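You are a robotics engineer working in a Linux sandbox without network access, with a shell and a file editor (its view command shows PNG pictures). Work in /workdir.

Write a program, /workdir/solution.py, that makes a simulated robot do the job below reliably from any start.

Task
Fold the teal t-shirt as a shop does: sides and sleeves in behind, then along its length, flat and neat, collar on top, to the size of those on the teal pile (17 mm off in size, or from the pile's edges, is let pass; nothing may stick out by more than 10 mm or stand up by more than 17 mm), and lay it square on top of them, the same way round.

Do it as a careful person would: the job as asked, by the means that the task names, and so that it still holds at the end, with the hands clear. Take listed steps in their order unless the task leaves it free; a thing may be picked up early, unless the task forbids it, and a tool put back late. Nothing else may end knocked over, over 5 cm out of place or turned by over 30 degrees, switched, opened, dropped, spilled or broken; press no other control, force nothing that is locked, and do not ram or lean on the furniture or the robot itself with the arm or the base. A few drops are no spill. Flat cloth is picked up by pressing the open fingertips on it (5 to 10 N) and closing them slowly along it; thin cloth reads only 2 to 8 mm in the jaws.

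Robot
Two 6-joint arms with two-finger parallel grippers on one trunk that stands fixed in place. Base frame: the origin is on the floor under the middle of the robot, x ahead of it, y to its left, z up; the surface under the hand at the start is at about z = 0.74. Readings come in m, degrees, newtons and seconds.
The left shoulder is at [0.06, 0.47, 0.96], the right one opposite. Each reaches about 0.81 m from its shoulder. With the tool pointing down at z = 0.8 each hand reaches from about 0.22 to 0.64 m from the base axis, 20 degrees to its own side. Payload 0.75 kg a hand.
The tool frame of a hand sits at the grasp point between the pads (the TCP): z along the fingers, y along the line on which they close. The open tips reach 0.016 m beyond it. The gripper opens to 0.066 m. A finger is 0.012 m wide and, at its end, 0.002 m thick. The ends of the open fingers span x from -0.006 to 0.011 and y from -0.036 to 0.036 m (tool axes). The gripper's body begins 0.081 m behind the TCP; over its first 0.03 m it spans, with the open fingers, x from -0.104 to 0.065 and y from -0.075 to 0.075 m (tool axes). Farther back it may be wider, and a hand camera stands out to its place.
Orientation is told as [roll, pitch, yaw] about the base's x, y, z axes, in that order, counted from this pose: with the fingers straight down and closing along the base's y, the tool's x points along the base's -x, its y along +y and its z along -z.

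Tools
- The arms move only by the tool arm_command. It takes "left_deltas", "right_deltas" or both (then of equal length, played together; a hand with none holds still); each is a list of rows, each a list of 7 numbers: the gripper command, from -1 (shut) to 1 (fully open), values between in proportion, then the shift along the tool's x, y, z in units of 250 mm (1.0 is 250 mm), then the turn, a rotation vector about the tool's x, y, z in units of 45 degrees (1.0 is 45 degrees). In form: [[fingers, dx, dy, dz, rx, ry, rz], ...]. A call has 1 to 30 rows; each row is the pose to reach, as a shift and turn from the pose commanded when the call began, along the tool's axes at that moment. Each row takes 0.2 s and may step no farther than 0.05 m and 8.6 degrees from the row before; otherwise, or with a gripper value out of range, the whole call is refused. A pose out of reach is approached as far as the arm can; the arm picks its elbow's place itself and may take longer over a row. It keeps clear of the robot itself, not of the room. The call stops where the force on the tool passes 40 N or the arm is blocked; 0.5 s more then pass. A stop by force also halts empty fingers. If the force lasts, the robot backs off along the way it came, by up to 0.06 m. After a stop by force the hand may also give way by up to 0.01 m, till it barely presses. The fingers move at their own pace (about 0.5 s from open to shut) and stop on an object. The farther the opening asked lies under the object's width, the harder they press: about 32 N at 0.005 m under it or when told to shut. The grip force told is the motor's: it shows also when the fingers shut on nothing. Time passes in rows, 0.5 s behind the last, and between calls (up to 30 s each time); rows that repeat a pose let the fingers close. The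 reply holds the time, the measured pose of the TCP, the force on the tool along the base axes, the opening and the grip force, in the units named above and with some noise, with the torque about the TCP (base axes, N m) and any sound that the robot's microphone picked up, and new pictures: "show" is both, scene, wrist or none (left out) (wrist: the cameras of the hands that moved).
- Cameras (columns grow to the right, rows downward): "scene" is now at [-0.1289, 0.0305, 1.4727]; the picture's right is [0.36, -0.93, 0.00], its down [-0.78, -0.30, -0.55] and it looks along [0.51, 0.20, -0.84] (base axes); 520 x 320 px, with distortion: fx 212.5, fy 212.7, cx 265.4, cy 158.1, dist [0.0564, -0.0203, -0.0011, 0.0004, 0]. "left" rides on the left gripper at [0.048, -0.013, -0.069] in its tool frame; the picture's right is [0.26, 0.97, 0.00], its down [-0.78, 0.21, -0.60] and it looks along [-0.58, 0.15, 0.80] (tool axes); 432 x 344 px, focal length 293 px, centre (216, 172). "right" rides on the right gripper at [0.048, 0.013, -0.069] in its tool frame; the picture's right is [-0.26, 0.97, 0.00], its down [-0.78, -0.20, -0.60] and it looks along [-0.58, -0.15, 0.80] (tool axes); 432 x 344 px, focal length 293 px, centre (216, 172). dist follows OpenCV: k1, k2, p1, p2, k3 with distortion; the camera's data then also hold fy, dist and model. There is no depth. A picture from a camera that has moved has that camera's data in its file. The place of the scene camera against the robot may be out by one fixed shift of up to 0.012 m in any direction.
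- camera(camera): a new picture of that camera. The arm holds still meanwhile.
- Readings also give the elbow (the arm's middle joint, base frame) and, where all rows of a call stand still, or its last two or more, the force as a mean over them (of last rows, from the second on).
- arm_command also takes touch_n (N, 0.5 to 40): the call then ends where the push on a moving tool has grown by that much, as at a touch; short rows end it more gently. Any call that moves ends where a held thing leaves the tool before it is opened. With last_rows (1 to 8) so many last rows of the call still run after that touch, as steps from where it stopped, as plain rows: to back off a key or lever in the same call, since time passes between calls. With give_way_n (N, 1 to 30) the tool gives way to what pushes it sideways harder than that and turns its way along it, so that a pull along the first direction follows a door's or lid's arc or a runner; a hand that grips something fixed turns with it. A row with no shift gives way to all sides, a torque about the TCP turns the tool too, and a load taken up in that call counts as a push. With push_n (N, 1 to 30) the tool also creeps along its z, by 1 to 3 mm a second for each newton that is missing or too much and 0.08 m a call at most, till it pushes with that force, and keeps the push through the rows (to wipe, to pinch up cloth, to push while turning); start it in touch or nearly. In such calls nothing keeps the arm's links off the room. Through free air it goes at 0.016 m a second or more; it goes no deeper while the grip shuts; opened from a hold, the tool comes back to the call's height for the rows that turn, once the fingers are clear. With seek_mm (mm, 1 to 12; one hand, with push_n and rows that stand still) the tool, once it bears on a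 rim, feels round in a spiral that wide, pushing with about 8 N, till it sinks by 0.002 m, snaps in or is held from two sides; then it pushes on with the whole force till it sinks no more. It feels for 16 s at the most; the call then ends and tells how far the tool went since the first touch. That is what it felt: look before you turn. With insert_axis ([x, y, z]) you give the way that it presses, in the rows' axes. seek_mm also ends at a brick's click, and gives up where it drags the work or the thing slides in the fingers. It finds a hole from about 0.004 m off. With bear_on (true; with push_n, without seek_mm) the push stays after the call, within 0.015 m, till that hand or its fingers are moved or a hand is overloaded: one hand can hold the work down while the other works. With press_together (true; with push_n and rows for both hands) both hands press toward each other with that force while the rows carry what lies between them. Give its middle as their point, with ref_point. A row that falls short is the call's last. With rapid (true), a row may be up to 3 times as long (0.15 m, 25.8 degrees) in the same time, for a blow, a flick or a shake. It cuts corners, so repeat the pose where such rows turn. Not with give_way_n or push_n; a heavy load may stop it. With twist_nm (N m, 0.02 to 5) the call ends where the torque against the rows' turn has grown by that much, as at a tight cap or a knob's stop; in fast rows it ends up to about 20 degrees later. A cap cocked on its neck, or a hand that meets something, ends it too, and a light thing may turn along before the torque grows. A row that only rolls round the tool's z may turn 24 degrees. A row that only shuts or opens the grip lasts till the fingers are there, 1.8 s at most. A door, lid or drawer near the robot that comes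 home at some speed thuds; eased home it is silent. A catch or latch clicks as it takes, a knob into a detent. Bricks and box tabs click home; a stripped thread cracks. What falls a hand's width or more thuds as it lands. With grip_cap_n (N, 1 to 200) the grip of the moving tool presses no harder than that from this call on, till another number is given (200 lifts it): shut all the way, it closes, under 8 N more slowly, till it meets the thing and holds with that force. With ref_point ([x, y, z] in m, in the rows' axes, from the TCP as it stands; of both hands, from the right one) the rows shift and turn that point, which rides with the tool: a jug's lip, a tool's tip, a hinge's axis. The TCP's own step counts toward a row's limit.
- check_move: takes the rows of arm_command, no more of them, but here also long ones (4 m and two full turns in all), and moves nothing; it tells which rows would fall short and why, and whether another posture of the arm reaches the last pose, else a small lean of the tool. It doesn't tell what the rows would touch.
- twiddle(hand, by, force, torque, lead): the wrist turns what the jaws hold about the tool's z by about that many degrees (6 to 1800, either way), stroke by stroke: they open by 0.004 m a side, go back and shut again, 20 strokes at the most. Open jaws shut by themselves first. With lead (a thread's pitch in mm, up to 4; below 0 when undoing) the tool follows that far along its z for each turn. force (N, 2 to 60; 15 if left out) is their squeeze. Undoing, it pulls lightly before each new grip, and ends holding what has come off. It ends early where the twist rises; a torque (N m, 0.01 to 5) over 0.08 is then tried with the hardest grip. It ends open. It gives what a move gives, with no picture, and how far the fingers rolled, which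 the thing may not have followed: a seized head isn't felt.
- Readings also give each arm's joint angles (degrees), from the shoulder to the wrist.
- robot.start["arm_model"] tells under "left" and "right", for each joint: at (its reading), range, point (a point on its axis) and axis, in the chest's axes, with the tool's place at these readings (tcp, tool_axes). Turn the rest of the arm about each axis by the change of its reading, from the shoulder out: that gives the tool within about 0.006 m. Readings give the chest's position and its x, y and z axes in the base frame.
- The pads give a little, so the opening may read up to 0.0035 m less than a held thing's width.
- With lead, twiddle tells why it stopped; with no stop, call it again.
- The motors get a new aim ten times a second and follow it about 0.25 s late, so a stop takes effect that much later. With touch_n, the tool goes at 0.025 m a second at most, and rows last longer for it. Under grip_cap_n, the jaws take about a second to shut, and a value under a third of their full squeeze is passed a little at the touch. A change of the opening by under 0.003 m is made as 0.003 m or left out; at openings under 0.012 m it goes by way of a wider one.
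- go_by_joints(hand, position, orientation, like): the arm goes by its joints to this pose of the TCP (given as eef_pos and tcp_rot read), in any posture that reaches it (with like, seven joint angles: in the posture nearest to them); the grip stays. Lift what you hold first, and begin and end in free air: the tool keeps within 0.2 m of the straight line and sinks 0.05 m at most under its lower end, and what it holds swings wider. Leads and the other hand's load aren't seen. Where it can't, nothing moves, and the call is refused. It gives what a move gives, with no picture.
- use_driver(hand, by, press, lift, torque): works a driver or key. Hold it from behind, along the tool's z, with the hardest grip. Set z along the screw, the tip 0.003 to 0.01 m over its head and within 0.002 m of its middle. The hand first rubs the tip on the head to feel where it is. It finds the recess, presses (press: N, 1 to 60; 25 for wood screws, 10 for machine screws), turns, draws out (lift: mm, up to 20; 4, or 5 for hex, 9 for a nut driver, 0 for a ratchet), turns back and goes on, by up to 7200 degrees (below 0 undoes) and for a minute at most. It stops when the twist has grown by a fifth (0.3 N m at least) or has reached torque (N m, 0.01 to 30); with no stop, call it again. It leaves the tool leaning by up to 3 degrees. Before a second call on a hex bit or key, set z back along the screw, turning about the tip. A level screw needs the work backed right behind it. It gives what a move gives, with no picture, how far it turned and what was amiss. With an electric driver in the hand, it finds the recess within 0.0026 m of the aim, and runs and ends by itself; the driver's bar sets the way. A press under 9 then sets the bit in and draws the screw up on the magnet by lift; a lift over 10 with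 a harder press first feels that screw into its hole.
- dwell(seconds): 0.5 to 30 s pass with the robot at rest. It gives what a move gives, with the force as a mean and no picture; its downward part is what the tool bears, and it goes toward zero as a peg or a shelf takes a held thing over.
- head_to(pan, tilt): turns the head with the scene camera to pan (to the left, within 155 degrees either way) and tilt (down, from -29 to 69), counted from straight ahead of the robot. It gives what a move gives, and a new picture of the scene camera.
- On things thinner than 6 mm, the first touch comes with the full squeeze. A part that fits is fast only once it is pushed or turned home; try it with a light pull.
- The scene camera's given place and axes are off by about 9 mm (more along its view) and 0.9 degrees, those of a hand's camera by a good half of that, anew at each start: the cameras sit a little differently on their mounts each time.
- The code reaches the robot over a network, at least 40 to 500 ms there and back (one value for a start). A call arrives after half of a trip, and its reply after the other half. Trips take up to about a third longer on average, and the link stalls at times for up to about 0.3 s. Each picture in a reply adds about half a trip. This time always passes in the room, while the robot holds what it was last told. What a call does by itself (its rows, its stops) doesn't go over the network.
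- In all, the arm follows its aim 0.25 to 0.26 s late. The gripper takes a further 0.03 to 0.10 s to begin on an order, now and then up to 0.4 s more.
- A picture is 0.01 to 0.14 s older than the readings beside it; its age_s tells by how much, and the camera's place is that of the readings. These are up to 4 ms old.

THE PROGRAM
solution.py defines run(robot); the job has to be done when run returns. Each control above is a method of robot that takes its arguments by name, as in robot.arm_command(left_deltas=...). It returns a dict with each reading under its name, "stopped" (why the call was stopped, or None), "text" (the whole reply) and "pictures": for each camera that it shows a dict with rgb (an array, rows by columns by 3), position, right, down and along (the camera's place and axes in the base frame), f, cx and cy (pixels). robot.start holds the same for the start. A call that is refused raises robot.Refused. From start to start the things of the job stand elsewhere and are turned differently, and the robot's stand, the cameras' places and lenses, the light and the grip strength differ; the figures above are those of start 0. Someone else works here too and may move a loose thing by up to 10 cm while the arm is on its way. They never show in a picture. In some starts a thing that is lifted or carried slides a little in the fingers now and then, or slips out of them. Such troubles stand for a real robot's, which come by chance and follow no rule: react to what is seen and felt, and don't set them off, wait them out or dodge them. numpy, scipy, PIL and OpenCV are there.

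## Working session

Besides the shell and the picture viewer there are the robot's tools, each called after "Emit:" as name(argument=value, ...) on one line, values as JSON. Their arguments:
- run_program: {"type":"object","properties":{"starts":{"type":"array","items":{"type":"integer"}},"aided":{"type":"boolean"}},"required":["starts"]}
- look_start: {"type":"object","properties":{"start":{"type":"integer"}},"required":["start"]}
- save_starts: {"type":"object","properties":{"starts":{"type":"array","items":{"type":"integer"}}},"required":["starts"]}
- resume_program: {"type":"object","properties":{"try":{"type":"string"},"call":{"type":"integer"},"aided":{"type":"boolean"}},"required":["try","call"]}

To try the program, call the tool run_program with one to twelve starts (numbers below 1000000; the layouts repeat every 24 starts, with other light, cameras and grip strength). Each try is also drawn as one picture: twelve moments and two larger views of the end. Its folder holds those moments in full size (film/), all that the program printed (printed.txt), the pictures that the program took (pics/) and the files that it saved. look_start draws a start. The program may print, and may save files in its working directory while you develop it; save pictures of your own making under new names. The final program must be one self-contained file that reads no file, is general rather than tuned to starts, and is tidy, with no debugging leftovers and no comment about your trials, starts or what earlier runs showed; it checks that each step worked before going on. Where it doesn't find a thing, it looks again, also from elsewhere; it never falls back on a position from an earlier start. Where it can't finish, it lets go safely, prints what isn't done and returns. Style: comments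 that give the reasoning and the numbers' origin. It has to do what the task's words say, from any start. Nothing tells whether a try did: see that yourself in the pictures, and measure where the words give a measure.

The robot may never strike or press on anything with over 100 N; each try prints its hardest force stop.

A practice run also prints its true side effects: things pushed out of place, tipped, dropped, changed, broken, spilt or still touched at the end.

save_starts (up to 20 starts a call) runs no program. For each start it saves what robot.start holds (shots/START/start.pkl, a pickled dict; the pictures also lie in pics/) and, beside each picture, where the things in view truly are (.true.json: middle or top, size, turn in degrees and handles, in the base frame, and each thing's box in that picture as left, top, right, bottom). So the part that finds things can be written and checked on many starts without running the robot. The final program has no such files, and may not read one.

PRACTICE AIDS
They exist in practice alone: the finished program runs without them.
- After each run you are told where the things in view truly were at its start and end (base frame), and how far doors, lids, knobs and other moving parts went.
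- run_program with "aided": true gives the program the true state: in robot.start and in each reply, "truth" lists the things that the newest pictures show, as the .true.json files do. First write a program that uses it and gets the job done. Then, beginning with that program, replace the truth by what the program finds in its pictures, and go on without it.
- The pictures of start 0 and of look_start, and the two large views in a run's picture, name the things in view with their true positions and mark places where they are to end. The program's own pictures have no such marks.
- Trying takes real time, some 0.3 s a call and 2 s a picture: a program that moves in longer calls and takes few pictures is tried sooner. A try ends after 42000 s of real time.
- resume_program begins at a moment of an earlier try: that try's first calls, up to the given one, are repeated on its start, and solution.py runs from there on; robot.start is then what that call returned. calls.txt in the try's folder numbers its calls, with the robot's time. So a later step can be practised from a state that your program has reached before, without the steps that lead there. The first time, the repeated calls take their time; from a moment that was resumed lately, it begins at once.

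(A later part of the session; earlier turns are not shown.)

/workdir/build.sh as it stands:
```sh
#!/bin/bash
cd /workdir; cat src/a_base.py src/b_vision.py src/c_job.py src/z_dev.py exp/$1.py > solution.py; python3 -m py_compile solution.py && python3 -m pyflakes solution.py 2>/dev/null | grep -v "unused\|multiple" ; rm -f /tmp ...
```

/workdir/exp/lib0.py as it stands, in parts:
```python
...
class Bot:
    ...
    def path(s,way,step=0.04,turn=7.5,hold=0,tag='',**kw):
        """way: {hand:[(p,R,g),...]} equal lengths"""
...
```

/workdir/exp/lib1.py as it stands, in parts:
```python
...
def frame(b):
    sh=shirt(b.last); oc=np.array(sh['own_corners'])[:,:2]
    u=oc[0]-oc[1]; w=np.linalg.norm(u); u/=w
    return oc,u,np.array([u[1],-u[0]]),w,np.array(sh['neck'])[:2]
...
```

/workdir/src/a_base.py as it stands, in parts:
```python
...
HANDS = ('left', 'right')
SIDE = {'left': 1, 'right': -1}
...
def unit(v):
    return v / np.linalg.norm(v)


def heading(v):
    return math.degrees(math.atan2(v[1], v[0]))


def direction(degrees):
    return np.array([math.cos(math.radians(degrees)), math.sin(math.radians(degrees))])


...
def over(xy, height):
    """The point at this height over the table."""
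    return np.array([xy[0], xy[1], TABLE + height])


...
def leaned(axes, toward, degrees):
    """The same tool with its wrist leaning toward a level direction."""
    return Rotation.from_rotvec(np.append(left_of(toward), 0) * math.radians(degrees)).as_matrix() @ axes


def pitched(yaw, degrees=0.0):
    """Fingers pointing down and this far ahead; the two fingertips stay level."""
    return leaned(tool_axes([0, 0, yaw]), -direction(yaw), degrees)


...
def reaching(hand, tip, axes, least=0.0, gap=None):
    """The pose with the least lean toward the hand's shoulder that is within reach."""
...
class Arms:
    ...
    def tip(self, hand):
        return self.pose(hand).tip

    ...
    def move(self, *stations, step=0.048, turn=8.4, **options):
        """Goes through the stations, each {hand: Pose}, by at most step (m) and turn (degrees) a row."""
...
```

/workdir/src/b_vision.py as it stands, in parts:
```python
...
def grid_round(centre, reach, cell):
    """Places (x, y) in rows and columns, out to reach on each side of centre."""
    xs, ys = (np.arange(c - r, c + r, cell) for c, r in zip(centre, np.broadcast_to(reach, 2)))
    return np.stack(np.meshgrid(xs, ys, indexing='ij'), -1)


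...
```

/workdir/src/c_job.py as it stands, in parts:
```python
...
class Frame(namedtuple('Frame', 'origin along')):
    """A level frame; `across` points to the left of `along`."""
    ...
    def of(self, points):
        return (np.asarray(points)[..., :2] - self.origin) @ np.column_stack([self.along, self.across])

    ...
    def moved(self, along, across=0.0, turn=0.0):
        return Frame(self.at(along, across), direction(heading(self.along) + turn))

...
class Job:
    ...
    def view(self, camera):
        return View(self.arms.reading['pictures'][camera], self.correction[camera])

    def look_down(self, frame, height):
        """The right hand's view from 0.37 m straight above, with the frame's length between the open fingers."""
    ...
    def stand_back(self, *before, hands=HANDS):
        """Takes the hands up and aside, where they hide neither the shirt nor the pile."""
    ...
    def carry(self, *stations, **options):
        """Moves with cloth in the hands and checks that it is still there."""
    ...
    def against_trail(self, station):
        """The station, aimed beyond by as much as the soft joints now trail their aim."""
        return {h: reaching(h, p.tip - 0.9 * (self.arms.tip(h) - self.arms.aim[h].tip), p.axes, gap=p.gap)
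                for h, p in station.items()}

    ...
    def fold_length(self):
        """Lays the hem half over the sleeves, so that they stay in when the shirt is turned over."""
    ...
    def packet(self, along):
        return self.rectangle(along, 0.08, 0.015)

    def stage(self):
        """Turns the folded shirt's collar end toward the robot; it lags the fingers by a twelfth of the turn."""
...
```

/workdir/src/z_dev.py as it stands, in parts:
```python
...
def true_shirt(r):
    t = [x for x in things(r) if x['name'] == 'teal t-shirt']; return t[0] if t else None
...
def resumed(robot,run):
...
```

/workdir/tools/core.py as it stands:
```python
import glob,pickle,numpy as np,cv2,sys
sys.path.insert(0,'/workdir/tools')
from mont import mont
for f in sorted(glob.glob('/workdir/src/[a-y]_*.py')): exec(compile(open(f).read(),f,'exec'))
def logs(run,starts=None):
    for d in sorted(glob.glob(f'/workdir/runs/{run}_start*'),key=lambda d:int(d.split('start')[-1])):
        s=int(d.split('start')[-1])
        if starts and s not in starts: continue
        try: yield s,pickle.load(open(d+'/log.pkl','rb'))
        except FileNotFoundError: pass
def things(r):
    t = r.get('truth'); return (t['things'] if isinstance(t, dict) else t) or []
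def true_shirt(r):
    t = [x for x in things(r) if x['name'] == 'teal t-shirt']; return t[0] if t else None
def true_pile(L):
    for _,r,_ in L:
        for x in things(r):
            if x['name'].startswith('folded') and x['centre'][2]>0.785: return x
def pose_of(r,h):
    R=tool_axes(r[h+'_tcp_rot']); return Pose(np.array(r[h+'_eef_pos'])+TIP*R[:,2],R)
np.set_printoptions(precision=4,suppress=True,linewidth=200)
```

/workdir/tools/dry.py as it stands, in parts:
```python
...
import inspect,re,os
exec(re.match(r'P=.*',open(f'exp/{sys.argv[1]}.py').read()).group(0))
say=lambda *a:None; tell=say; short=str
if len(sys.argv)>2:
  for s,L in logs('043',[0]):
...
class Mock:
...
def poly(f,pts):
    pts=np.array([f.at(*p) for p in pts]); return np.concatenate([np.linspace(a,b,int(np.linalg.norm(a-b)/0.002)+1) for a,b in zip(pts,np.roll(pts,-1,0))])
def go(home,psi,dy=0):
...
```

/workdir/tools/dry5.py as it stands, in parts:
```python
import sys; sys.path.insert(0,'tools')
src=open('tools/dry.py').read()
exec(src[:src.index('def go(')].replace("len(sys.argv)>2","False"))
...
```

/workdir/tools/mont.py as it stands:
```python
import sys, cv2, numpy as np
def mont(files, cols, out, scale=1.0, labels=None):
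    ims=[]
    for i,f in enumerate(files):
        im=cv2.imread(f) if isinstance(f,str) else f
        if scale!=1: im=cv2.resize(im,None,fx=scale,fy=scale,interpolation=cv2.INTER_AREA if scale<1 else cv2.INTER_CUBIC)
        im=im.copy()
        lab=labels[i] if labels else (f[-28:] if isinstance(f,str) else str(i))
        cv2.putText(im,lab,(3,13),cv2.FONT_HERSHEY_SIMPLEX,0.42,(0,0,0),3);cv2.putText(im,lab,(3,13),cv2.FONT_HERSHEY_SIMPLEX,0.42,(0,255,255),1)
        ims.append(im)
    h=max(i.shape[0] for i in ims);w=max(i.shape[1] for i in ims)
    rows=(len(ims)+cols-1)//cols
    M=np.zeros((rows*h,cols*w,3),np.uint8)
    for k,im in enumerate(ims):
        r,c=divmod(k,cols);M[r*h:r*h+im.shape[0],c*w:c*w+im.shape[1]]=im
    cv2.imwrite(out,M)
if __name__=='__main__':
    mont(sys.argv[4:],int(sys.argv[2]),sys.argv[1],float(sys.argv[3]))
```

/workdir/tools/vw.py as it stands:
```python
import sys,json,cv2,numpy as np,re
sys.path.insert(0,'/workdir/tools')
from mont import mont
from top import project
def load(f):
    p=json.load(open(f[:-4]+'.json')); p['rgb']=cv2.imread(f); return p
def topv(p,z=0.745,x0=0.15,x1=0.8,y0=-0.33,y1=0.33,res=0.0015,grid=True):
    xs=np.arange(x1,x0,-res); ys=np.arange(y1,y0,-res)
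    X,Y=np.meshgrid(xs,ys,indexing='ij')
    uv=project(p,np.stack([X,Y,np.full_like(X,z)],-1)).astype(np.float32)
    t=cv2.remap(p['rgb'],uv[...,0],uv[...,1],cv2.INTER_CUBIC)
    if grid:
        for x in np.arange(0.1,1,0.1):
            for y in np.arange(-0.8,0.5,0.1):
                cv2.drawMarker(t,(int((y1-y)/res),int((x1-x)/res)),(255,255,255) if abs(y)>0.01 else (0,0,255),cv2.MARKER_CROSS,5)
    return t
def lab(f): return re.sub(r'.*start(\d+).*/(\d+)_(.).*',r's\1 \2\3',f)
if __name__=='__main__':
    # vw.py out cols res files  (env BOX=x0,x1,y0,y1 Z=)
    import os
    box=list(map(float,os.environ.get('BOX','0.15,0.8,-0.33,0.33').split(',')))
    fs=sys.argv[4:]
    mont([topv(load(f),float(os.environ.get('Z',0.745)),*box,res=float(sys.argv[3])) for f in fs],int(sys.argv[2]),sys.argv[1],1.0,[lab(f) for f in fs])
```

```bash
cd /workdir && for r in 058 059 060 061; do d=$(ls -d runs/${r}_start* | head -1); echo "== $d"; head -1 $d/log.txt | cut -c200-600; grep -A3 -E "^\[[0-9]+\] job.(turn_onto|scoop)" $d/log.txt | grep -v "^--" | cut -c1-190 | tail -22; done; python3 tools/pics.py /tmp/b.png 4 0.9 061 'l:turn_onto_pile.pinch:0,l:turn_onto_pile.pinch:1,l:turn_onto_pile.pinch:2,l:turn_onto_pile.carry:0,r:turn_onto_pile.pinch:0,r:turn_onto_pile.pinch:1,r:turn_onto_pile.pinch:2,r:turn_onto_pile.carry:0'
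```

```text
== runs/058_start7
itch': 26, 'back': 0.195, 'short': 0.018, 'sweep': 0.03, 'stack': 0.012, 'cbite': 0.02, 'clat': 0.024, 'copen': 0.05, 'cend': 0.045, 'clean': 20, 'csweep': 0.06}
     right tip [0.5418, -0.0719, 0.7466] [31.3, 11.9, -86.0] err [1, 0, -1] F [-2.0, -1.3, 1.9] gap 0.0048  
     shirt [[0.52, 0.02, 0.745], [0.529, -0.052, 0.746], [0.603, 0.03, 0.75], [0.602, -0.043, 0.761]] [0.524, -0.008, 0.742] 0.774
[38] job.turn_onto_pile.carry both t=179.0 real=568  
     left tip [0.4651, 0.0779, 0.8863] [0.6, 15.1, 90.2] err [6, 4, -14] F [2.8, -2.4, 0.3] gap 0.0042  
     right tip [0.465, -0.0792, 0.8858] [-0.7, 15.4, -90.2] err [6, -5, -14] F [3.0, 3.0, -0.1] gap 0.0044  
     shirt [[0.436, 0.047, 0.884], [0.453, -0.055, 0.898], [0.456, 0.009, 0.783], [0.491, -0.049, 0.819]] [0.435, -0.073, 0.821] 0.91
[39] job.turn_onto_pile.carry both t=181.9 real=591  
     left tip [0.3486, 0.0792, 0.8282] [12.0, 15.2, 93.7] err [4, 5, -2] F [-1.6, 2.2, 0.4] gap 0.0042  
     right tip [0.3468, -0.0805, 0.8269] [-12.1, 15.4, -93.6] err [2, -6, -3] F [-1.5, -1.8, -0.6] gap 0.0044  
     shirt [[0.329, 0.038, 0.829], [0.339, -0.054, 0.844], [0.223, -0.034, 0.785], [0.273, -0.018, 0.791]] [0.294, -0.108, 0.792] 0.853
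[40] job.turn_onto_pile.carry both t=183.5 real=607  
     left tip [0.4128, 0.0744, 0.7684] [20.6, 14.5, 95.8] err [2, 5, -1] F [-2.8, 1.8, 1.1] gap 0.0042  
     right tip [0.414, -0.0734, 0.7679] [-20.5, 14.8, -95.8] err [2, -5, -3] F [-4.1, -3.0, 0.6] gap 0.0044  
     shirt [[0.394, 0.034, 0.774], [0.413, -0.045, 0.786], [0.288, -0.022, 0.788], [0.325, -0.011, 0.766]] [0.354, -0.104, 0.772] 0.799
[41] job.turn_onto_pile.let_go.stand_back both t=188.5 real=623  
     left tip [0.3132, 0.4289, 1.1059] [-2.2, -22.0, -11.5] err [2, 0, 0] F [1.3, -0.6, 2.0] gap 0.0632  
     right tip [0.3149, -0.4326, 1.1027] [2.3, -22.3, 11.3] err [3, -3, -3] F [0.9, 0.4, 1.5] gap 0.0634  
     shirt [[0.411, 0.034, 0.753], [0.447, -0.035, 0.757], [0.279, -0.024, 0.786], [0.32, -0.012, 0.772]] [0.345, -0.108, 0.771] 0.797
[42] job.turn_onto_pile.let_go.stand_back both t=189.8 real=624  
     left tip [0.3011, 0.4509, 1.1208] [-0.2, -25.7, -19.5] err [1, 1, 1] F [-0.1, -0.8, 0.8] gap 0.066  
     right tip [0.3018, -0.4538, 1.1163] [0.7, -25.4, 19.4] err [2, -4, -4] F [0.6, 0.4, 0.4] gap 0.0634  
     shirt [[0.411, 0.034, 0.753], [0.447, -0.035, 0.757], [0.279, -0.024, 0.786], [0.32, -0.012, 0.772]] [0.345, -0.108, 0.771] 0.797
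== runs/059_start7
itch': 26, 'back': 0.195, 'short': 0.018, 'sweep': 0.03, 'stack': 0.018, 'cbite': 0.022, 'clat': 0.028, 'copen': 0.056, 'cend': 0.045, 'clean': 20, 'csweep': 0.06}
     right tip [0.5487, -0.0669, 0.7487] [31.8, 13.9, -84.8] err [4, 1, 0] F [-3.4, -1.9, 3.4] gap 0.004  
     shirt [[0.524, 0.019, 0.745], [0.535, -0.048, 0.746], [0.609, 0.029, 0.75], [0.608, -0.042, 0.761]] [0.528, -0.01, 0.742] 0.775
[6] job.turn_onto_pile.carry both t=180.8 real=66  
     left tip [0.4639, 0.0759, 0.8866] [0.6, 15.2, 90.1] err [4, 4, -13] F [4.0, -2.2, -0.4] gap 0.004  
     right tip [0.4621, -0.0767, 0.8849] [-1.0, 15.1, -90.3] err [3, -5, -15] F [2.7, 2.3, -0.1] gap 0.0034  
     shirt [[0.413, 0.067, 0.87], [0.448, -0.053, 0.89], [0.461, 0.014, 0.791], [0.489, -0.049, 0.823]] [0.433, -0.061, 0.836] 0.913
[7] job.turn_onto_pile.carry both t=183.7 real=89  
     left tip [0.3455, 0.0773, 0.8271] [12.2, 15.1, 93.6] err [1, 6, -3] F [-1.7, 2.1, -0.2] gap 0.004  
     right tip [0.3447, -0.0782, 0.8257] [-12.3, 15.0, -93.5] err [0, -6, -4] F [-1.8, -1.7, -0.1] gap 0.0032  
     shirt [[0.332, 0.109, 0.818], [0.332, -0.055, 0.837], [0.233, -0.014, 0.783], [0.279, -0.008, 0.77]] [0.295, -0.093, 0.805] 0.853
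[8] job.turn_onto_pile.carry both t=185.2 real=102  
     left tip [0.4133, 0.0715, 0.7677] [20.5, 14.4, 95.4] err [0, 5, -3] F [-2.4, 2.6, -0.4] gap 0.004  
     right tip [0.416, -0.0721, 0.7686] [-20.6, 14.3, -95.9] err [2, -6, -3] F [-3.0, -1.9, 1.4] gap 0.0032  
     shirt [[0.392, 0.102, 0.764], [0.406, -0.047, 0.784], [0.3, -0.003, 0.78], [0.325, -0.008, 0.751]] [0.364, -0.087, 0.78] 0.805
[9] job.turn_onto_pile.let_go.stand_back both t=190.1 real=116  
     left tip [0.3138, 0.4311, 1.1043] [-2.2, -22.4, -11.2] err [2, 2, -1] F [1.0, 0.3, 1.3] gap 0.0632  
     right tip [0.3143, -0.4316, 1.1032] [2.0, -21.9, 11.2] err [3, -2, -3] F [0.8, 1.0, 1.5] gap 0.0632  
     shirt [[0.389, 0.102, 0.761], [0.445, -0.027, 0.751], [0.293, -0.002, 0.778], [0.323, -0.008, 0.752]] [0.358, -0.087, 0.779] 0.801
[10] job.turn_onto_pile.let_go.stand_back both t=191.4 real=117  
     left tip [0.3014, 0.4502, 1.1187] [-0.3, -25.6, -19.7] err [1, 0, -1] F [0.9, -0.3, 0.7] gap 0.066  
     right tip [0.3009, -0.4514, 1.1172] [0.4, -25.1, 19.6] err [1, -1, -3] F [1.8, 0.2, 1.8] gap 0.066  
     shirt [[0.389, 0.102, 0.761], [0.445, -0.027, 0.751], [0.293, -0.002, 0.778], [0.323, -0.008, 0.752]] [0.358, -0.087, 0.779] 0.801
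== runs/060_start7

     right tip [0.5455, -0.0606, 0.7492] [21.1, 16.2, -87.7] err [9, 4, 10] F [-1.7, 0.6, 9.7] gap 0.0458  
     shirt [[0.518, 0.02, 0.745], [0.528, -0.036, 0.744], [0.603, 0.031, 0.75], [0.602, -0.043, 0.76]] [0.518, -0.004, 0.742] 0.774
[6] job.scoop both t=177.3 real=41 stopped in row 2 (left hand): the force on the tool passed its limit at 40 N (the readings are from after the stop); the commanded pose is now the measured
     left tip [0.5411, 0.0644, 0.7513] [-22.2, 14.4, 81.3] err [2, 4, 9] F [-1.1, 0.5, 2.2] gap 0.0344  
     right tip [0.5459, -0.0592, 0.7526] [23.6, 16.0, -87.4] err [5, 5, 14] F [-2.1, -1.5, 1.0] gap 0.0358  
     shirt [[0.519, 0.019, 0.745], [0.533, -0.036, 0.745], [0.604, 0.031, 0.75], [0.604, -0.043, 0.76]] [0.521, -0.005, 0.742] 0.775
[7] job.scoop both t=179.1 real=61  
     left tip [0.552, 0.0606, 0.7513] [-33.6, 14.5, 78.4] err [7, 0, 10] F [-1.6, 1.9, 4.7] gap 0.0246  
     right tip [0.5543, -0.0578, 0.7509] [34.3, 15.0, -84.3] err [8, 7, 13] F [-0.8, 0.7, 8.9] gap 0.0252  
     shirt [[0.527, 0.019, 0.746], [0.544, -0.037, 0.744], [0.611, 0.03, 0.75], [0.61, -0.043, 0.761]] [0.53, -0.004, 0.742] 0.78
[8] job.scoop both t=180.2 real=76  
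     left tip [0.5522, 0.0595, 0.7489] [-33.6, 14.5, 78.2] err [3, 0, 10] F [-5.4, 4.7, 5.9] gap 0.0152  
     right tip [0.5539, -0.0584, 0.7487] [34.1, 14.6, -83.9] err [3, 7, 13] F [-3.2, -1.8, 8.3] gap 0.0156  
     shirt [[0.528, 0.019, 0.749], [0.544, -0.037, 0.744], [0.611, 0.03, 0.75], [0.609, -0.042, 0.761]] [0.53, -0.004, 0.742] 0.778
[9] job.scoop both t=181.8 real=96  
     left tip [0.557, 0.0548, 0.7493] [-33.5, 14.6, 78.1] err [1, -5, 10] F [-3.4, 3.2, 5.1] gap 0.0084  
     right tip [0.5599, -0.0581, 0.749] [34.2, 14.7, -83.8] err [2, 7, 13] F [-3.7, -1.3, 8.1] gap 0.0076  
     shirt [[0.53, 0.016, 0.752], [0.548, -0.04, 0.744], [0.611, 0.031, 0.75], [0.608, -0.041, 0.761]] [0.532, -0.008, 0.742] 0.778
[10] job.scoop.carry both t=183.3 real=116  
     left tip [0.557, 0.0555, 0.8116] [-4.8, 20.2, 89.7] err [0, 1, 2] F [-4.3, 2.9, -0.1] gap 0.008  
     right tip [0.5619, -0.0604, 0.8074] [4.9, 19.5, -87.4] err [2, -2, -3] F [-4.3, -2.3, 0.5] gap 0.007  
     shirt [[0.534, 0.024, 0.823], [0.548, -0.038, 0.801], [0.592, 0.037, 0.759], [0.602, -0.034, 0.788]] [0.534, -0.006, 0.808] 0.84
== runs/061_start7
itch': 26, 'back': 0.195, 'short': 0.018, 'sweep': 0.03, 'stack': 0.015, 'cbite': 0.034, 'clat': 0.03, 'copen': 0.056, 'cend': 0.045, 'clean': 20, 'csweep': 0.06}
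     right tip [0.5672, -0.06, 0.7468] [32.8, 17.6, -82.2] err [7, 8, -4] F [-3.6, -2.0, 6.2] gap 0.0076  
     shirt [[0.534, 0.021, 0.747], [0.553, -0.036, 0.744], [0.62, 0.032, 0.75], [0.617, -0.04, 0.762]] [0.538, -0.003, 0.742] 0.775
[6] job.turn_onto_pile.carry both t=180.1 real=80  
     left tip [0.4636, 0.072, 0.8856] [0.7, 15.6, 90.7] err [4, 3, -14] F [2.6, -3.5, 0.7] gap 0.0042  
     right tip [0.4622, -0.0751, 0.8806] [-1.1, 15.1, -90.6] err [3, -6, -19] F [3.4, 3.3, -0.4] gap 0.0068  
     shirt [[0.452, 0.031, 0.888], [0.452, -0.044, 0.884], [0.468, 0.029, 0.804], [0.485, -0.042, 0.822]] [0.452, -0.004, 0.881] 0.91
[7] job.turn_onto_pile.carry both t=183.1 real=109  
     left tip [0.344, 0.0731, 0.827] [12.3, 15.3, 93.9] err [-1, 4, -3] F [-1.1, 1.3, -0.2] gap 0.0042  
     right tip [0.3438, -0.0764, 0.8221] [-12.7, 15.0, -94.0] err [-1, -7, -8] F [-1.4, -0.7, -0.3] gap 0.0066  
     shirt [[0.334, 0.031, 0.83], [0.334, -0.044, 0.829], [0.293, 0.018, 0.76], [0.319, -0.013, 0.745]] [0.333, -0.004, 0.825] 0.853
[8] job.turn_onto_pile.carry both t=184.6 real=127  
     left tip [0.4131, 0.07, 0.7672] [20.9, 14.4, 96.2] err [-2, 4, -3] F [-3.5, 1.8, 0.3] gap 0.0042  
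     right tip [0.4163, -0.0712, 0.7665] [-21.2, 13.9, -96.1] err [1, -9, -9] F [-2.6, -1.7, 0.9] gap 0.0064  
     shirt [[0.404, 0.03, 0.771], [0.405, -0.04, 0.778], [0.323, 0.019, 0.766], [0.337, -0.014, 0.745]] [0.401, -0.003, 0.771] 0.797
[9] job.turn_onto_pile.let_go.stand_back both t=189.5 real=145  
     left tip [0.3114, 0.4295, 1.104] [-2.1, -21.7, -11.0] err [0, 0, -2] F [1.1, -1.5, 0.7] gap 0.0636  
     right tip [0.313, -0.4321, 1.1015] [1.7, -21.6, 11.2] err [1, -3, -4] F [0.5, 0.5, 1.3] gap 0.0608  
     shirt [[0.423, 0.025, 0.76], [0.448, -0.029, 0.768], [0.322, 0.019, 0.767], [0.337, -0.014, 0.745]] [0.424, 0.0, 0.749] 0.792
[10] job.turn_onto_pile.let_go.stand_back both t=190.3 real=147  
     left tip [0.299, 0.4497, 1.1181] [-0.5, -24.8, -18.6] err [-1, 0, -2] F [1.2, 0.8, 1.1] gap 0.0636  
     right tip [0.301, -0.4518, 1.1154] [0.1, -24.7, 18.9] err [1, -2, -5] F [0.9, -0.1, 1.0] gap 0.0656  
     shirt [[0.423, 0.025, 0.76], [0.448, -0.029, 0.768], [0.322, 0.019, 0.767], [0.337, -0.014, 0.745]] [0.424, 0.0, 0.749] 0.792
```

View /tmp/b.png

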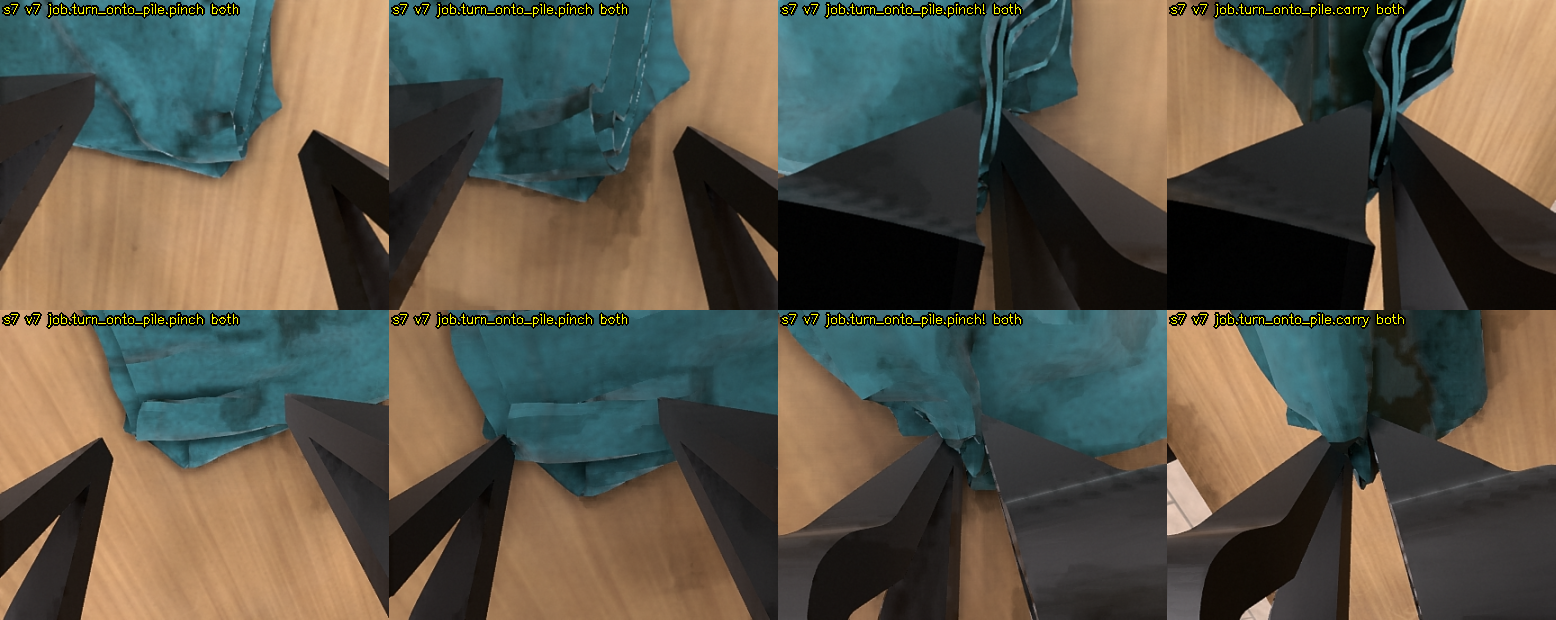

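```bash
cd /workdir && cp -r src src_old65 && grep -E "^\[" runs/065_start149/log.txt | cut -c1-90 | sed -n 40,62p; sed -n 40,60p runs/065_start149/calls.txt | cut -c1-120; python3 tools/u4.py 065 | grep -v laid
```

```text
[40] job.stand_back both t=109.5 real=881  
[41] job.attempt.fold_length.pinch both t=113.1 real=884  
[42] job.attempt.fold_length.pinch both t=114.0 real=890  
[43] job.attempt.fold_length.pinch both t=114.7 real=901  
[44] job.attempt.fold_length.pinch! both t=127.4 real=1081  
[45] job.attempt.fold_length.carry both t=129.2 real=1103  
[46] job.attempt.fold_length.carry both t=130.8 real=1125  
[47] job.attempt.fold_length.carry both t=133.1 real=1159  
[48] job.attempt.fold_length.carry both t=134.4 real=1182  
[49] job.attempt.fold_length.let_go.stand_back both t=138.7 real=1228  
[50] job.stage.slide.press both t=141.9 real=1233  
[51] job.stage.slide.press! both t=146.5 real=1321  
[52] job.stage.slide.press.stand_back both t=150.0 real=1343  
[53] job.look_down right t=153.9 real=1345  
[54] job.look_down right t=154.6 real=1346  
[55] job.stand_back both t=158.3 real=1348  
[56] job.fetch_pile.slide.press right t=160.7 real=1350  
[57] job.fetch_pile.slide.press! right t=167.3 real=1364  
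[58] job.fetch_pile.slide.press.stand_back right t=169.9 real=1368  
[59] job.fetch_pile.slide.press both t=173.7 real=1371  
[60] job.fetch_pile.slide.press! both t=177.3 real=1378  
[61] job.fetch_pile.slide.press.stand_back both t=181.0 real=1383  
[62] job.sight_pile.from_above.look_down right t=186.0 real=1386  
40 109.5 s arm_command
41 113.1 s arm_command
42 114.0 s arm_command
43 114.7 s arm_command
44 127.4 s arm_command
45 129.2 s arm_command
46 130.8 s arm_command
47 133.1 s arm_command
48 134.4 s arm_command
49 138.7 s arm_command
50 141.9 s arm_command
51 146.5 s arm_command
52 150.0 s arm_command
53 153.9 s arm_command
54 154.6 s arm_command
55 158.3 s arm_command
56 160.7 s arm_command
57 167.3 s arm_command
58 169.9 s arm_command
59 173.7 s arm_command
60 177.3 s arm_command
144 strip len 421 W [168 172 172 171 170 169 170 171 174 174 178 181] near [81 86 86 86 85 84 86 87 89 90 90 90]
144 stage len 228 W [184 188 189 190 189 187 170] near [90 94 95 96 94 92 86]
145 strip len 415 W [156 161 160 160 159 161 166 168 169 169 168 165] near [77 81 80 80 79 81 84 86 87 88 88 89]
145 stage len 220 W [177 175 181 183 182 177  95] near [87 88 90 91 91 89 83]
146 strip len 408 W [166 166 168 170 170 170 174 175 176 178 179 179] near [82 83 84 86 85 85 87 87 87 88 90 91]
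146 stage len 229 W [188 188 189 191 191 189 182] near [95 94 95 95 95 94 89]
147 strip len 382 W [164 162 158 154 155 156 157 159 159 160 160 103] near [82 81 78 75 79 82 84 86 88 89 91 38]
147 stage len 211 W [177 175 176 174 174 169   0] near [90 88 88 86 87 87  0]
148 strip len 424 W [164 167 167 165 166 159 157 165 172 179 181 179] near [ 80  82  84  83  84  78  76  84  91  98 101 102]
148 stage len 227 W [199 205 199 196 195 189 136] near [ 99 104 100  99 100  98  92]
149 strip len 413 W [163 165 166 166 165 166 169 170 171 173 172 172] near [80 83 84 83 81 83 85 85 85 86 86 86]
149 stage len 223 W [186 188 189 189 186 177 161] near [93 94 95 95 93 87 83]
150 strip len 371 W [156 159 158 158 158 162 166 168 170 170 167  78] near [78 80 80 79 78 83 85 87 88 89 88  0]
150 stage len 214 W [175 178 179 180 182 181   0] near [86 89 89 89 91 92  0]
151 strip len 412 W [175 174 173 174 173 174 178 177 176 175 173 166] near [87 87 87 88 86 87 90 90 89 89 88 88]
151 stage len 221 W [190 189 196 203 202 196 165] near [ 93  93  97 101 100  95  90]
152 strip len 410 W [179 182 183 181 181 181 183 185 185 185 186 184] near [88 91 92 90 91 90 92 92 92 92 91 90]
152 stage len 219 W [189 194 199 201 201 198 121] near [ 92  95  98 100 100  98  89]
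153 strip len 400 W [171 171 172 171 171 172 176 176 176 176 173 171] near [86 85 86 86 86 86 88 89 88 89 88 87]
153 stage len 221 W [189 187 185 185 189 187 132] near [94 92 93 94 94 92 86]
154 strip len 404 W [180 181 179 177 175 173 175 175 176 178 178 178] near [89 90 90 89 88 86 88 90 92 93 95 95]
154 stage len 223 W [189 185 183 188 191 192 188] near [92 92 91 94 95 94 94]
155 strip len 405 W [168 167 166 165 166 163 167 168 169 168 167 164] near [84 83 84 83 83 81 84 85 86 85 86 87]
155 stage len 214 W [189 192 196 197 194 187   0] near [90 95 98 99 98 95  0]
```

View /tmp/a.png

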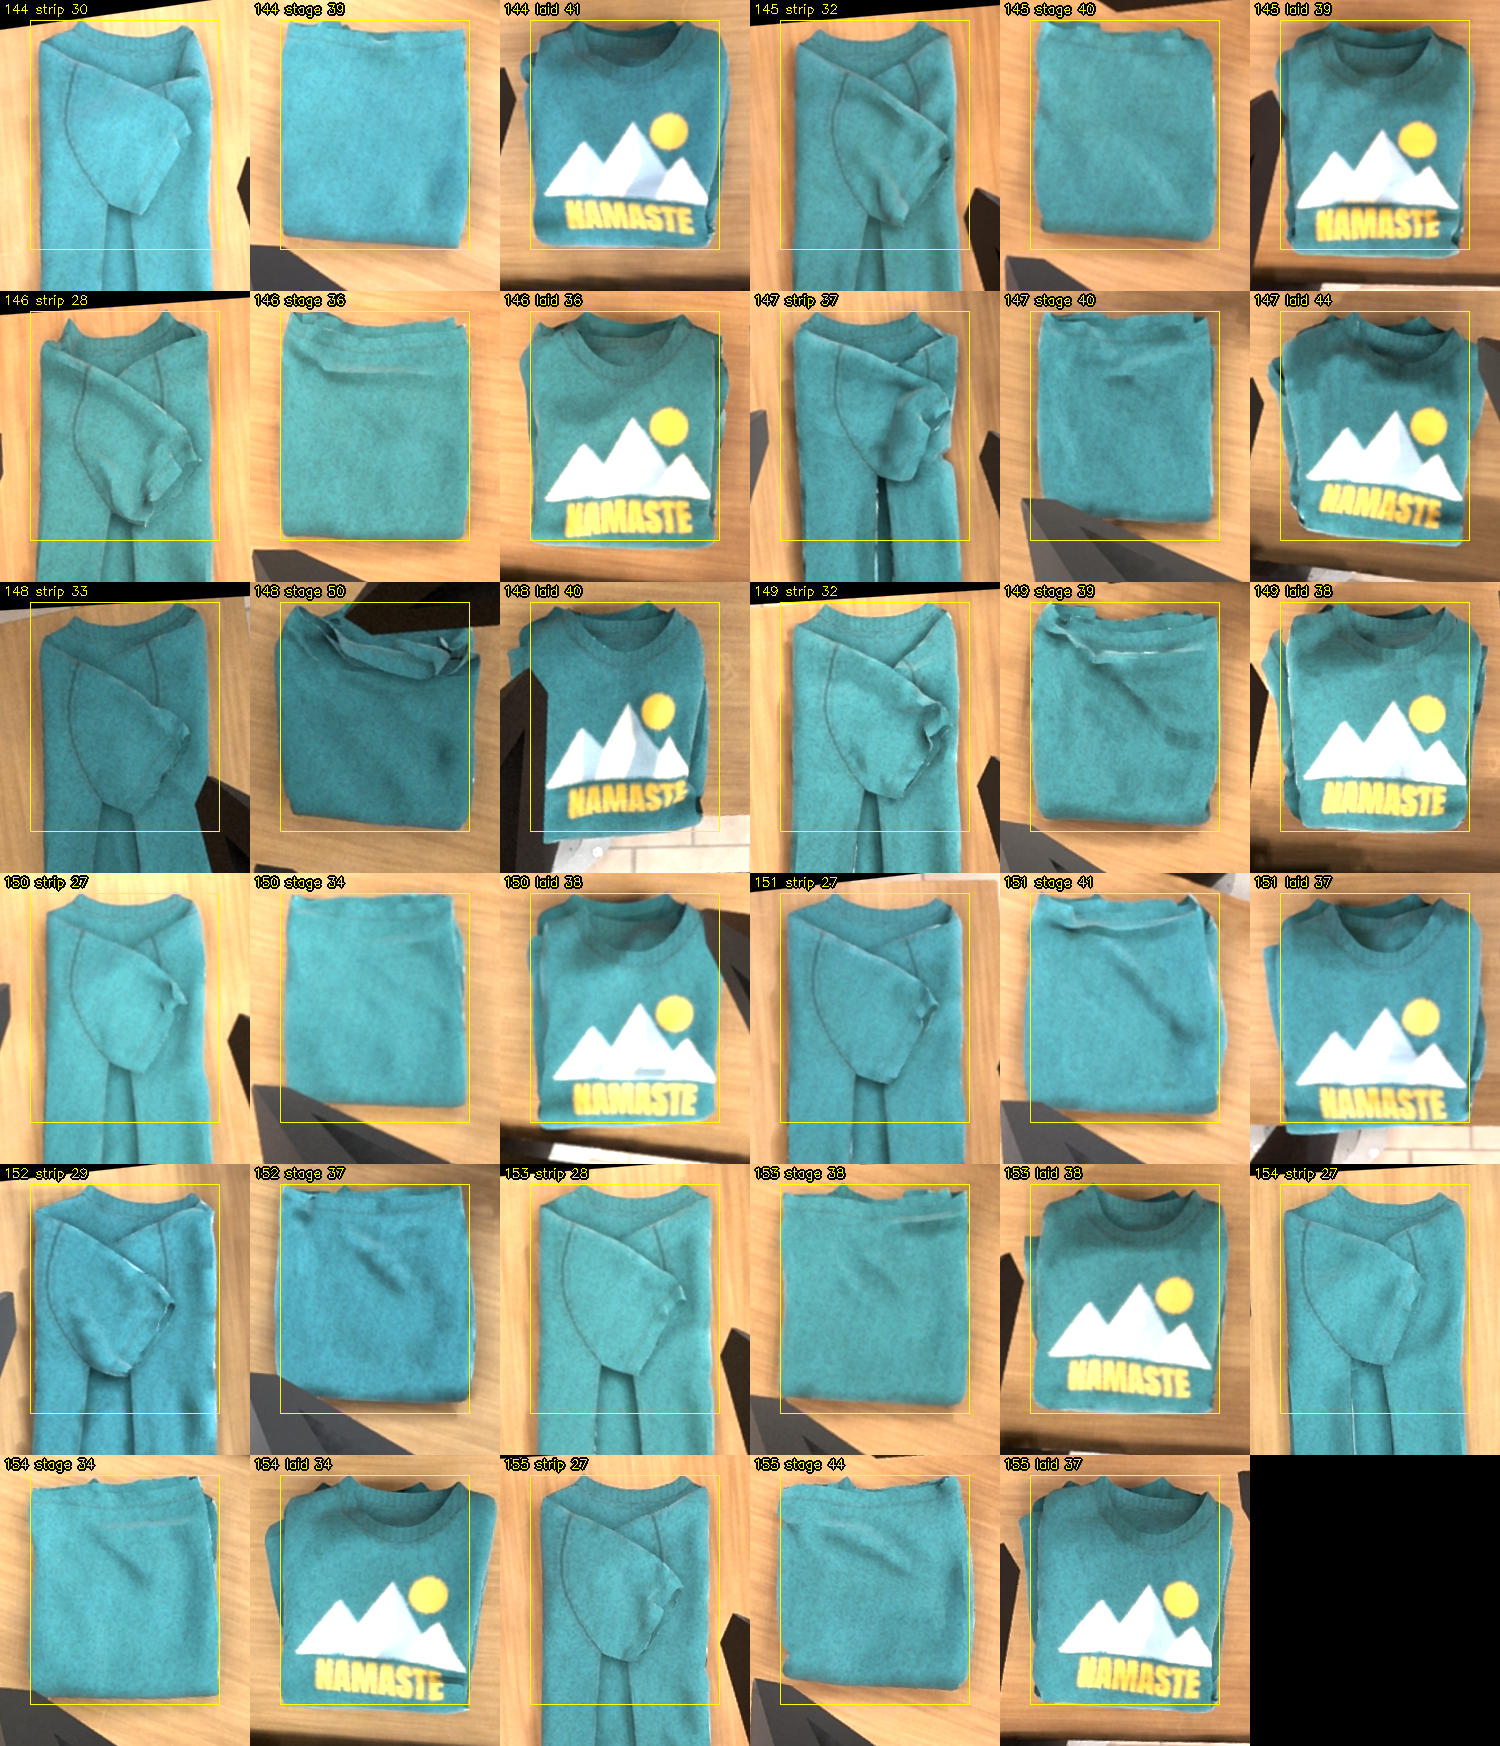

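```bash
cd /workdir && cat > exp/r1.py <<'E'
P=dict(span=0.285,span2=0.305,pull=0.025,nfold=0.08,nhem=0.088,fold=0.0725,hemfold=0.074,fsweep=0.03,bite=0.010,lat=0.014,lpitch=26,back=0.195,short=0.038,sweep=0.03,hemroll=7,end=0.013,out=0.225,lean=15,shoveh=0.011)
Q=dict(half=0.06,clear=0.008,opening=0.056,stack=0.014,cap=35,one=False,lean=20,sweep=0.03,push=7)
def own(j,tag,z0=0.74):
    T=true_shirt(j.arms.reading); c=np.array(T['corners'])[:,:2]; n=np.array(T['neck'][:2]); far=c[np.argsort(-np.linalg.norm(c-n,axis=1))[:2]]
    f=Frame(n,unit(far.mean(0)-n))
    say('OWN',tag,*[f"{nm} {np.round(1000*np.r_[f.of(p),p[2]-z0]).astype(int)}" for nm,p in zip(('fhem','nhem','ncuff','fcuff'),T['own_corners'])],'neck',T['neck'],'top',round(1000*(T['top_z']-z0)),np.round(1000*f.of(c)).astype(int).tolist())
def flip(self,goal,base=0.0):
    arms=self.arms; hands=('right',) if Q['one'] else HANDS; half=0.0 if Q['one'] else Q['half']; pitch=0 if Q['one'] else -14
    shirt,length,_=self.packet(STAGE.along)
    def holding(frame,along,half,height,lean,gap=None):
        return {h:reaching(h,over(frame.at(along,half*SIDE[h]),height),leaned(pitched(heading(frame.along)+90*SIDE[h],pitch),frame.along,lean),gap=gap) for h in hands}
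    end=shirt.moved(-length/2)
    arms.move(holding(end,0.03,half+0.05,0.2,0),holding(end,0.02,half+0.01,0.13,-10),holding(end,0.02,half+0.01,0.075,-15),show='wrist')
    rim={}
    for h in hands:
        pts=end.of(np.concatenate(self.view(h).patches(grid_round(end.at(0,half*SIDE[h]),0.06,0.001),0.005)))
        rim[h]=pts[np.abs(pts[:,1]-half*SIDE[h])<0.009,0].min()
    say('RIM',rim)
    off={h:np.zeros(3) for h in hands}
    def roll(gap): return min(math.asin(min(1,Q['stack']/max(gap,1e-3))),math.radians(Q['cap']))
    reach=Q['opening']*math.cos(roll(Q['opening']))/2
    def pose(gap,height,wiggle=0):
        st={h:holding(end,rim[h]-Q['clear']+reach-0.002,half+wiggle,height+max(gap,0.007)*math.sin(roll(gap))/2,-math.degrees(roll(gap)),gap)[h] for h in hands}
        return {h:p._replace(tip=p.tip+off[h]) for h,p in st.items()}
    for z in (0.024,0.009):
        off={h:-0.9*(arms.tip(h)-arms.aim[h].tip) for h in hands}
        arms.move(pose(Q['opening'],z),show='wrist' if z<0.02 else 'none')
    arms.move(*[pose(Q['opening'],0.009)]*5,*[pose(Q['opening']*s,0.009,0.0006*(i%2==0)) for i,s in enumerate((0.8,0.62,0.46,0.3,0.15,0,0,0))],push_n=Q['push'],show='both')
    tips=[end.of(arms.tip(h)) for h in hands]; along=np.mean([t[0] for t in tips]); half=abs(tips[0][1]-tips[-1][1])/2+0.002*(half>0)
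    self.way=[]
    self.carry(holding(end,along,half,0.07,-25),show='both'); own(self,'lifted')
    self.carry(holding(end,along+0.04,half,0.17,-10),holding(end,along+0.06,half,0.25,0),step=0.04,show='both'); own(self,'hang')
    def at(a,height,lean): return holding(goal,a,half,base+height,lean)
    self.carry(at(-0.15,0.25,0),at(-0.15,0.19,0),at(-0.08,0.15,5),at(0.02,0.085,12),step=0.04,show='both')
    self.carry(self.against_trail(at(0.08,0.026,Q['lean'])),step=0.025,show='both'); own(self,'down')
    held=dict(arms.aim)
    self.stand_back(*({h:reaching(h,held[h].tip+np.append(goal.along*Q['sweep']*share,rise),held[h].axes,gap=gap) for h in hands}
        for share,rise,gap in ((0,0.001,0.016),(0.5,0.002,0.028),(1,0.004,None),(1,0.07,None),(1,0.14,None))))
    own(self,'laid',0.74+base)
def job(robot):
    global STAGE
    STAGE=Frame(np.array([0.49,0.0]),direction(0))
    j,s,t=resumed(robot,'065'); say('variant',s,P,Q)
    j.fold_length(); own(j,'length'); j.stage(); j.look_down(STAGE,0.02); j.stand_back(); own(j,'stage')
    goal=Frame(np.array([0.42,0.0]),direction(0))
    flip(j,goal); j.look_down(goal,0.02)
E
./build.sh r1 && cat > tools/dry6.py <<'E'
import sys; sys.path.insert(0,'tools')
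src=open('tools/dry.py').read()
exec(src[:src.index('def go(')].replace("len(sys.argv)>2","False"))
e=open(f'exp/{sys.argv[1]}.py').read(); exec(e[:e.index('def job')]); own=lambda *a:None
PKG=[(0,0.05),(0.02,0.09),(0.225,0.09),(0.225,-0.095),(0.02,-0.095),(0,-0.05)]
M=Mock(); M.v=True
STAGE=Frame(np.array([0.49,0.0]),direction(0))
j=Job(M); j.stand_back(); out=[poly(Frame(np.array([0.365,0.21]),direction(-90)),PKG)]; j.shirt=lambda *a:out[0]
def slide(way,h,*a,**k):
    out[0]=poly(Frame(STAGE.at(-0.112,0),STAGE.along),PKG); return Job.slide(j,way,h,*a,**k)
j.slide=slide
class VV:
    def patches(s,*a): return out
j.view=lambda c:VV()
j.stage(); j.look_down(STAGE,0.02); j.stand_back(); goal=Frame(np.array([0.42,0.0]),direction(0)); flip(j,goal); j.look_down(goal,0.02)
for t,w in M.worst.items(): print(f'{t:50s}',{k:round(float(v),3) for k,v in w.items()})
E
python3 tools/dry6.py r1
```

```text
stand_back                                         {'slack': 0.025, 'j7': 102.199, 'bend': 73.734, 'gap': 0.233, 'near': 0.241, 'low': 0.321}
stage.slide.slide.press                            {'slack': 0.008, 'j7': 114.327, 'bend': 27.006, 'gap': 0.006, 'near': 0.249, 'low': 0.078}
stage.slide.slide.press.stand_back                 {'slack': 0.012, 'j7': 95.737, 'bend': 43.771, 'gap': 0.033, 'near': 0.241, 'low': 0.124}
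look_down                                          {'slack': -0.007, 'j7': 120.219, 'bend': 68.098, 'gap': 0.394, 'near': 0.255, 'low': 0.304}
flip                                               {'slack': -0.075, 'j7': 179.734, 'bend': 20.212, 'gap': 0.041, 'near': 0.252, 'low': -0.164}
flip.carry                                         {'slack': -0.062, 'j7': 179.607, 'bend': 21.334, 'gap': 0.041, 'near': 0.459, 'low': -0.146}
flip.stand_back                                    {'slack': 0.004, 'j7': 117.332, 'bend': 65.959, 'gap': 0.07, 'near': 0.241, 'low': 0.068}
```

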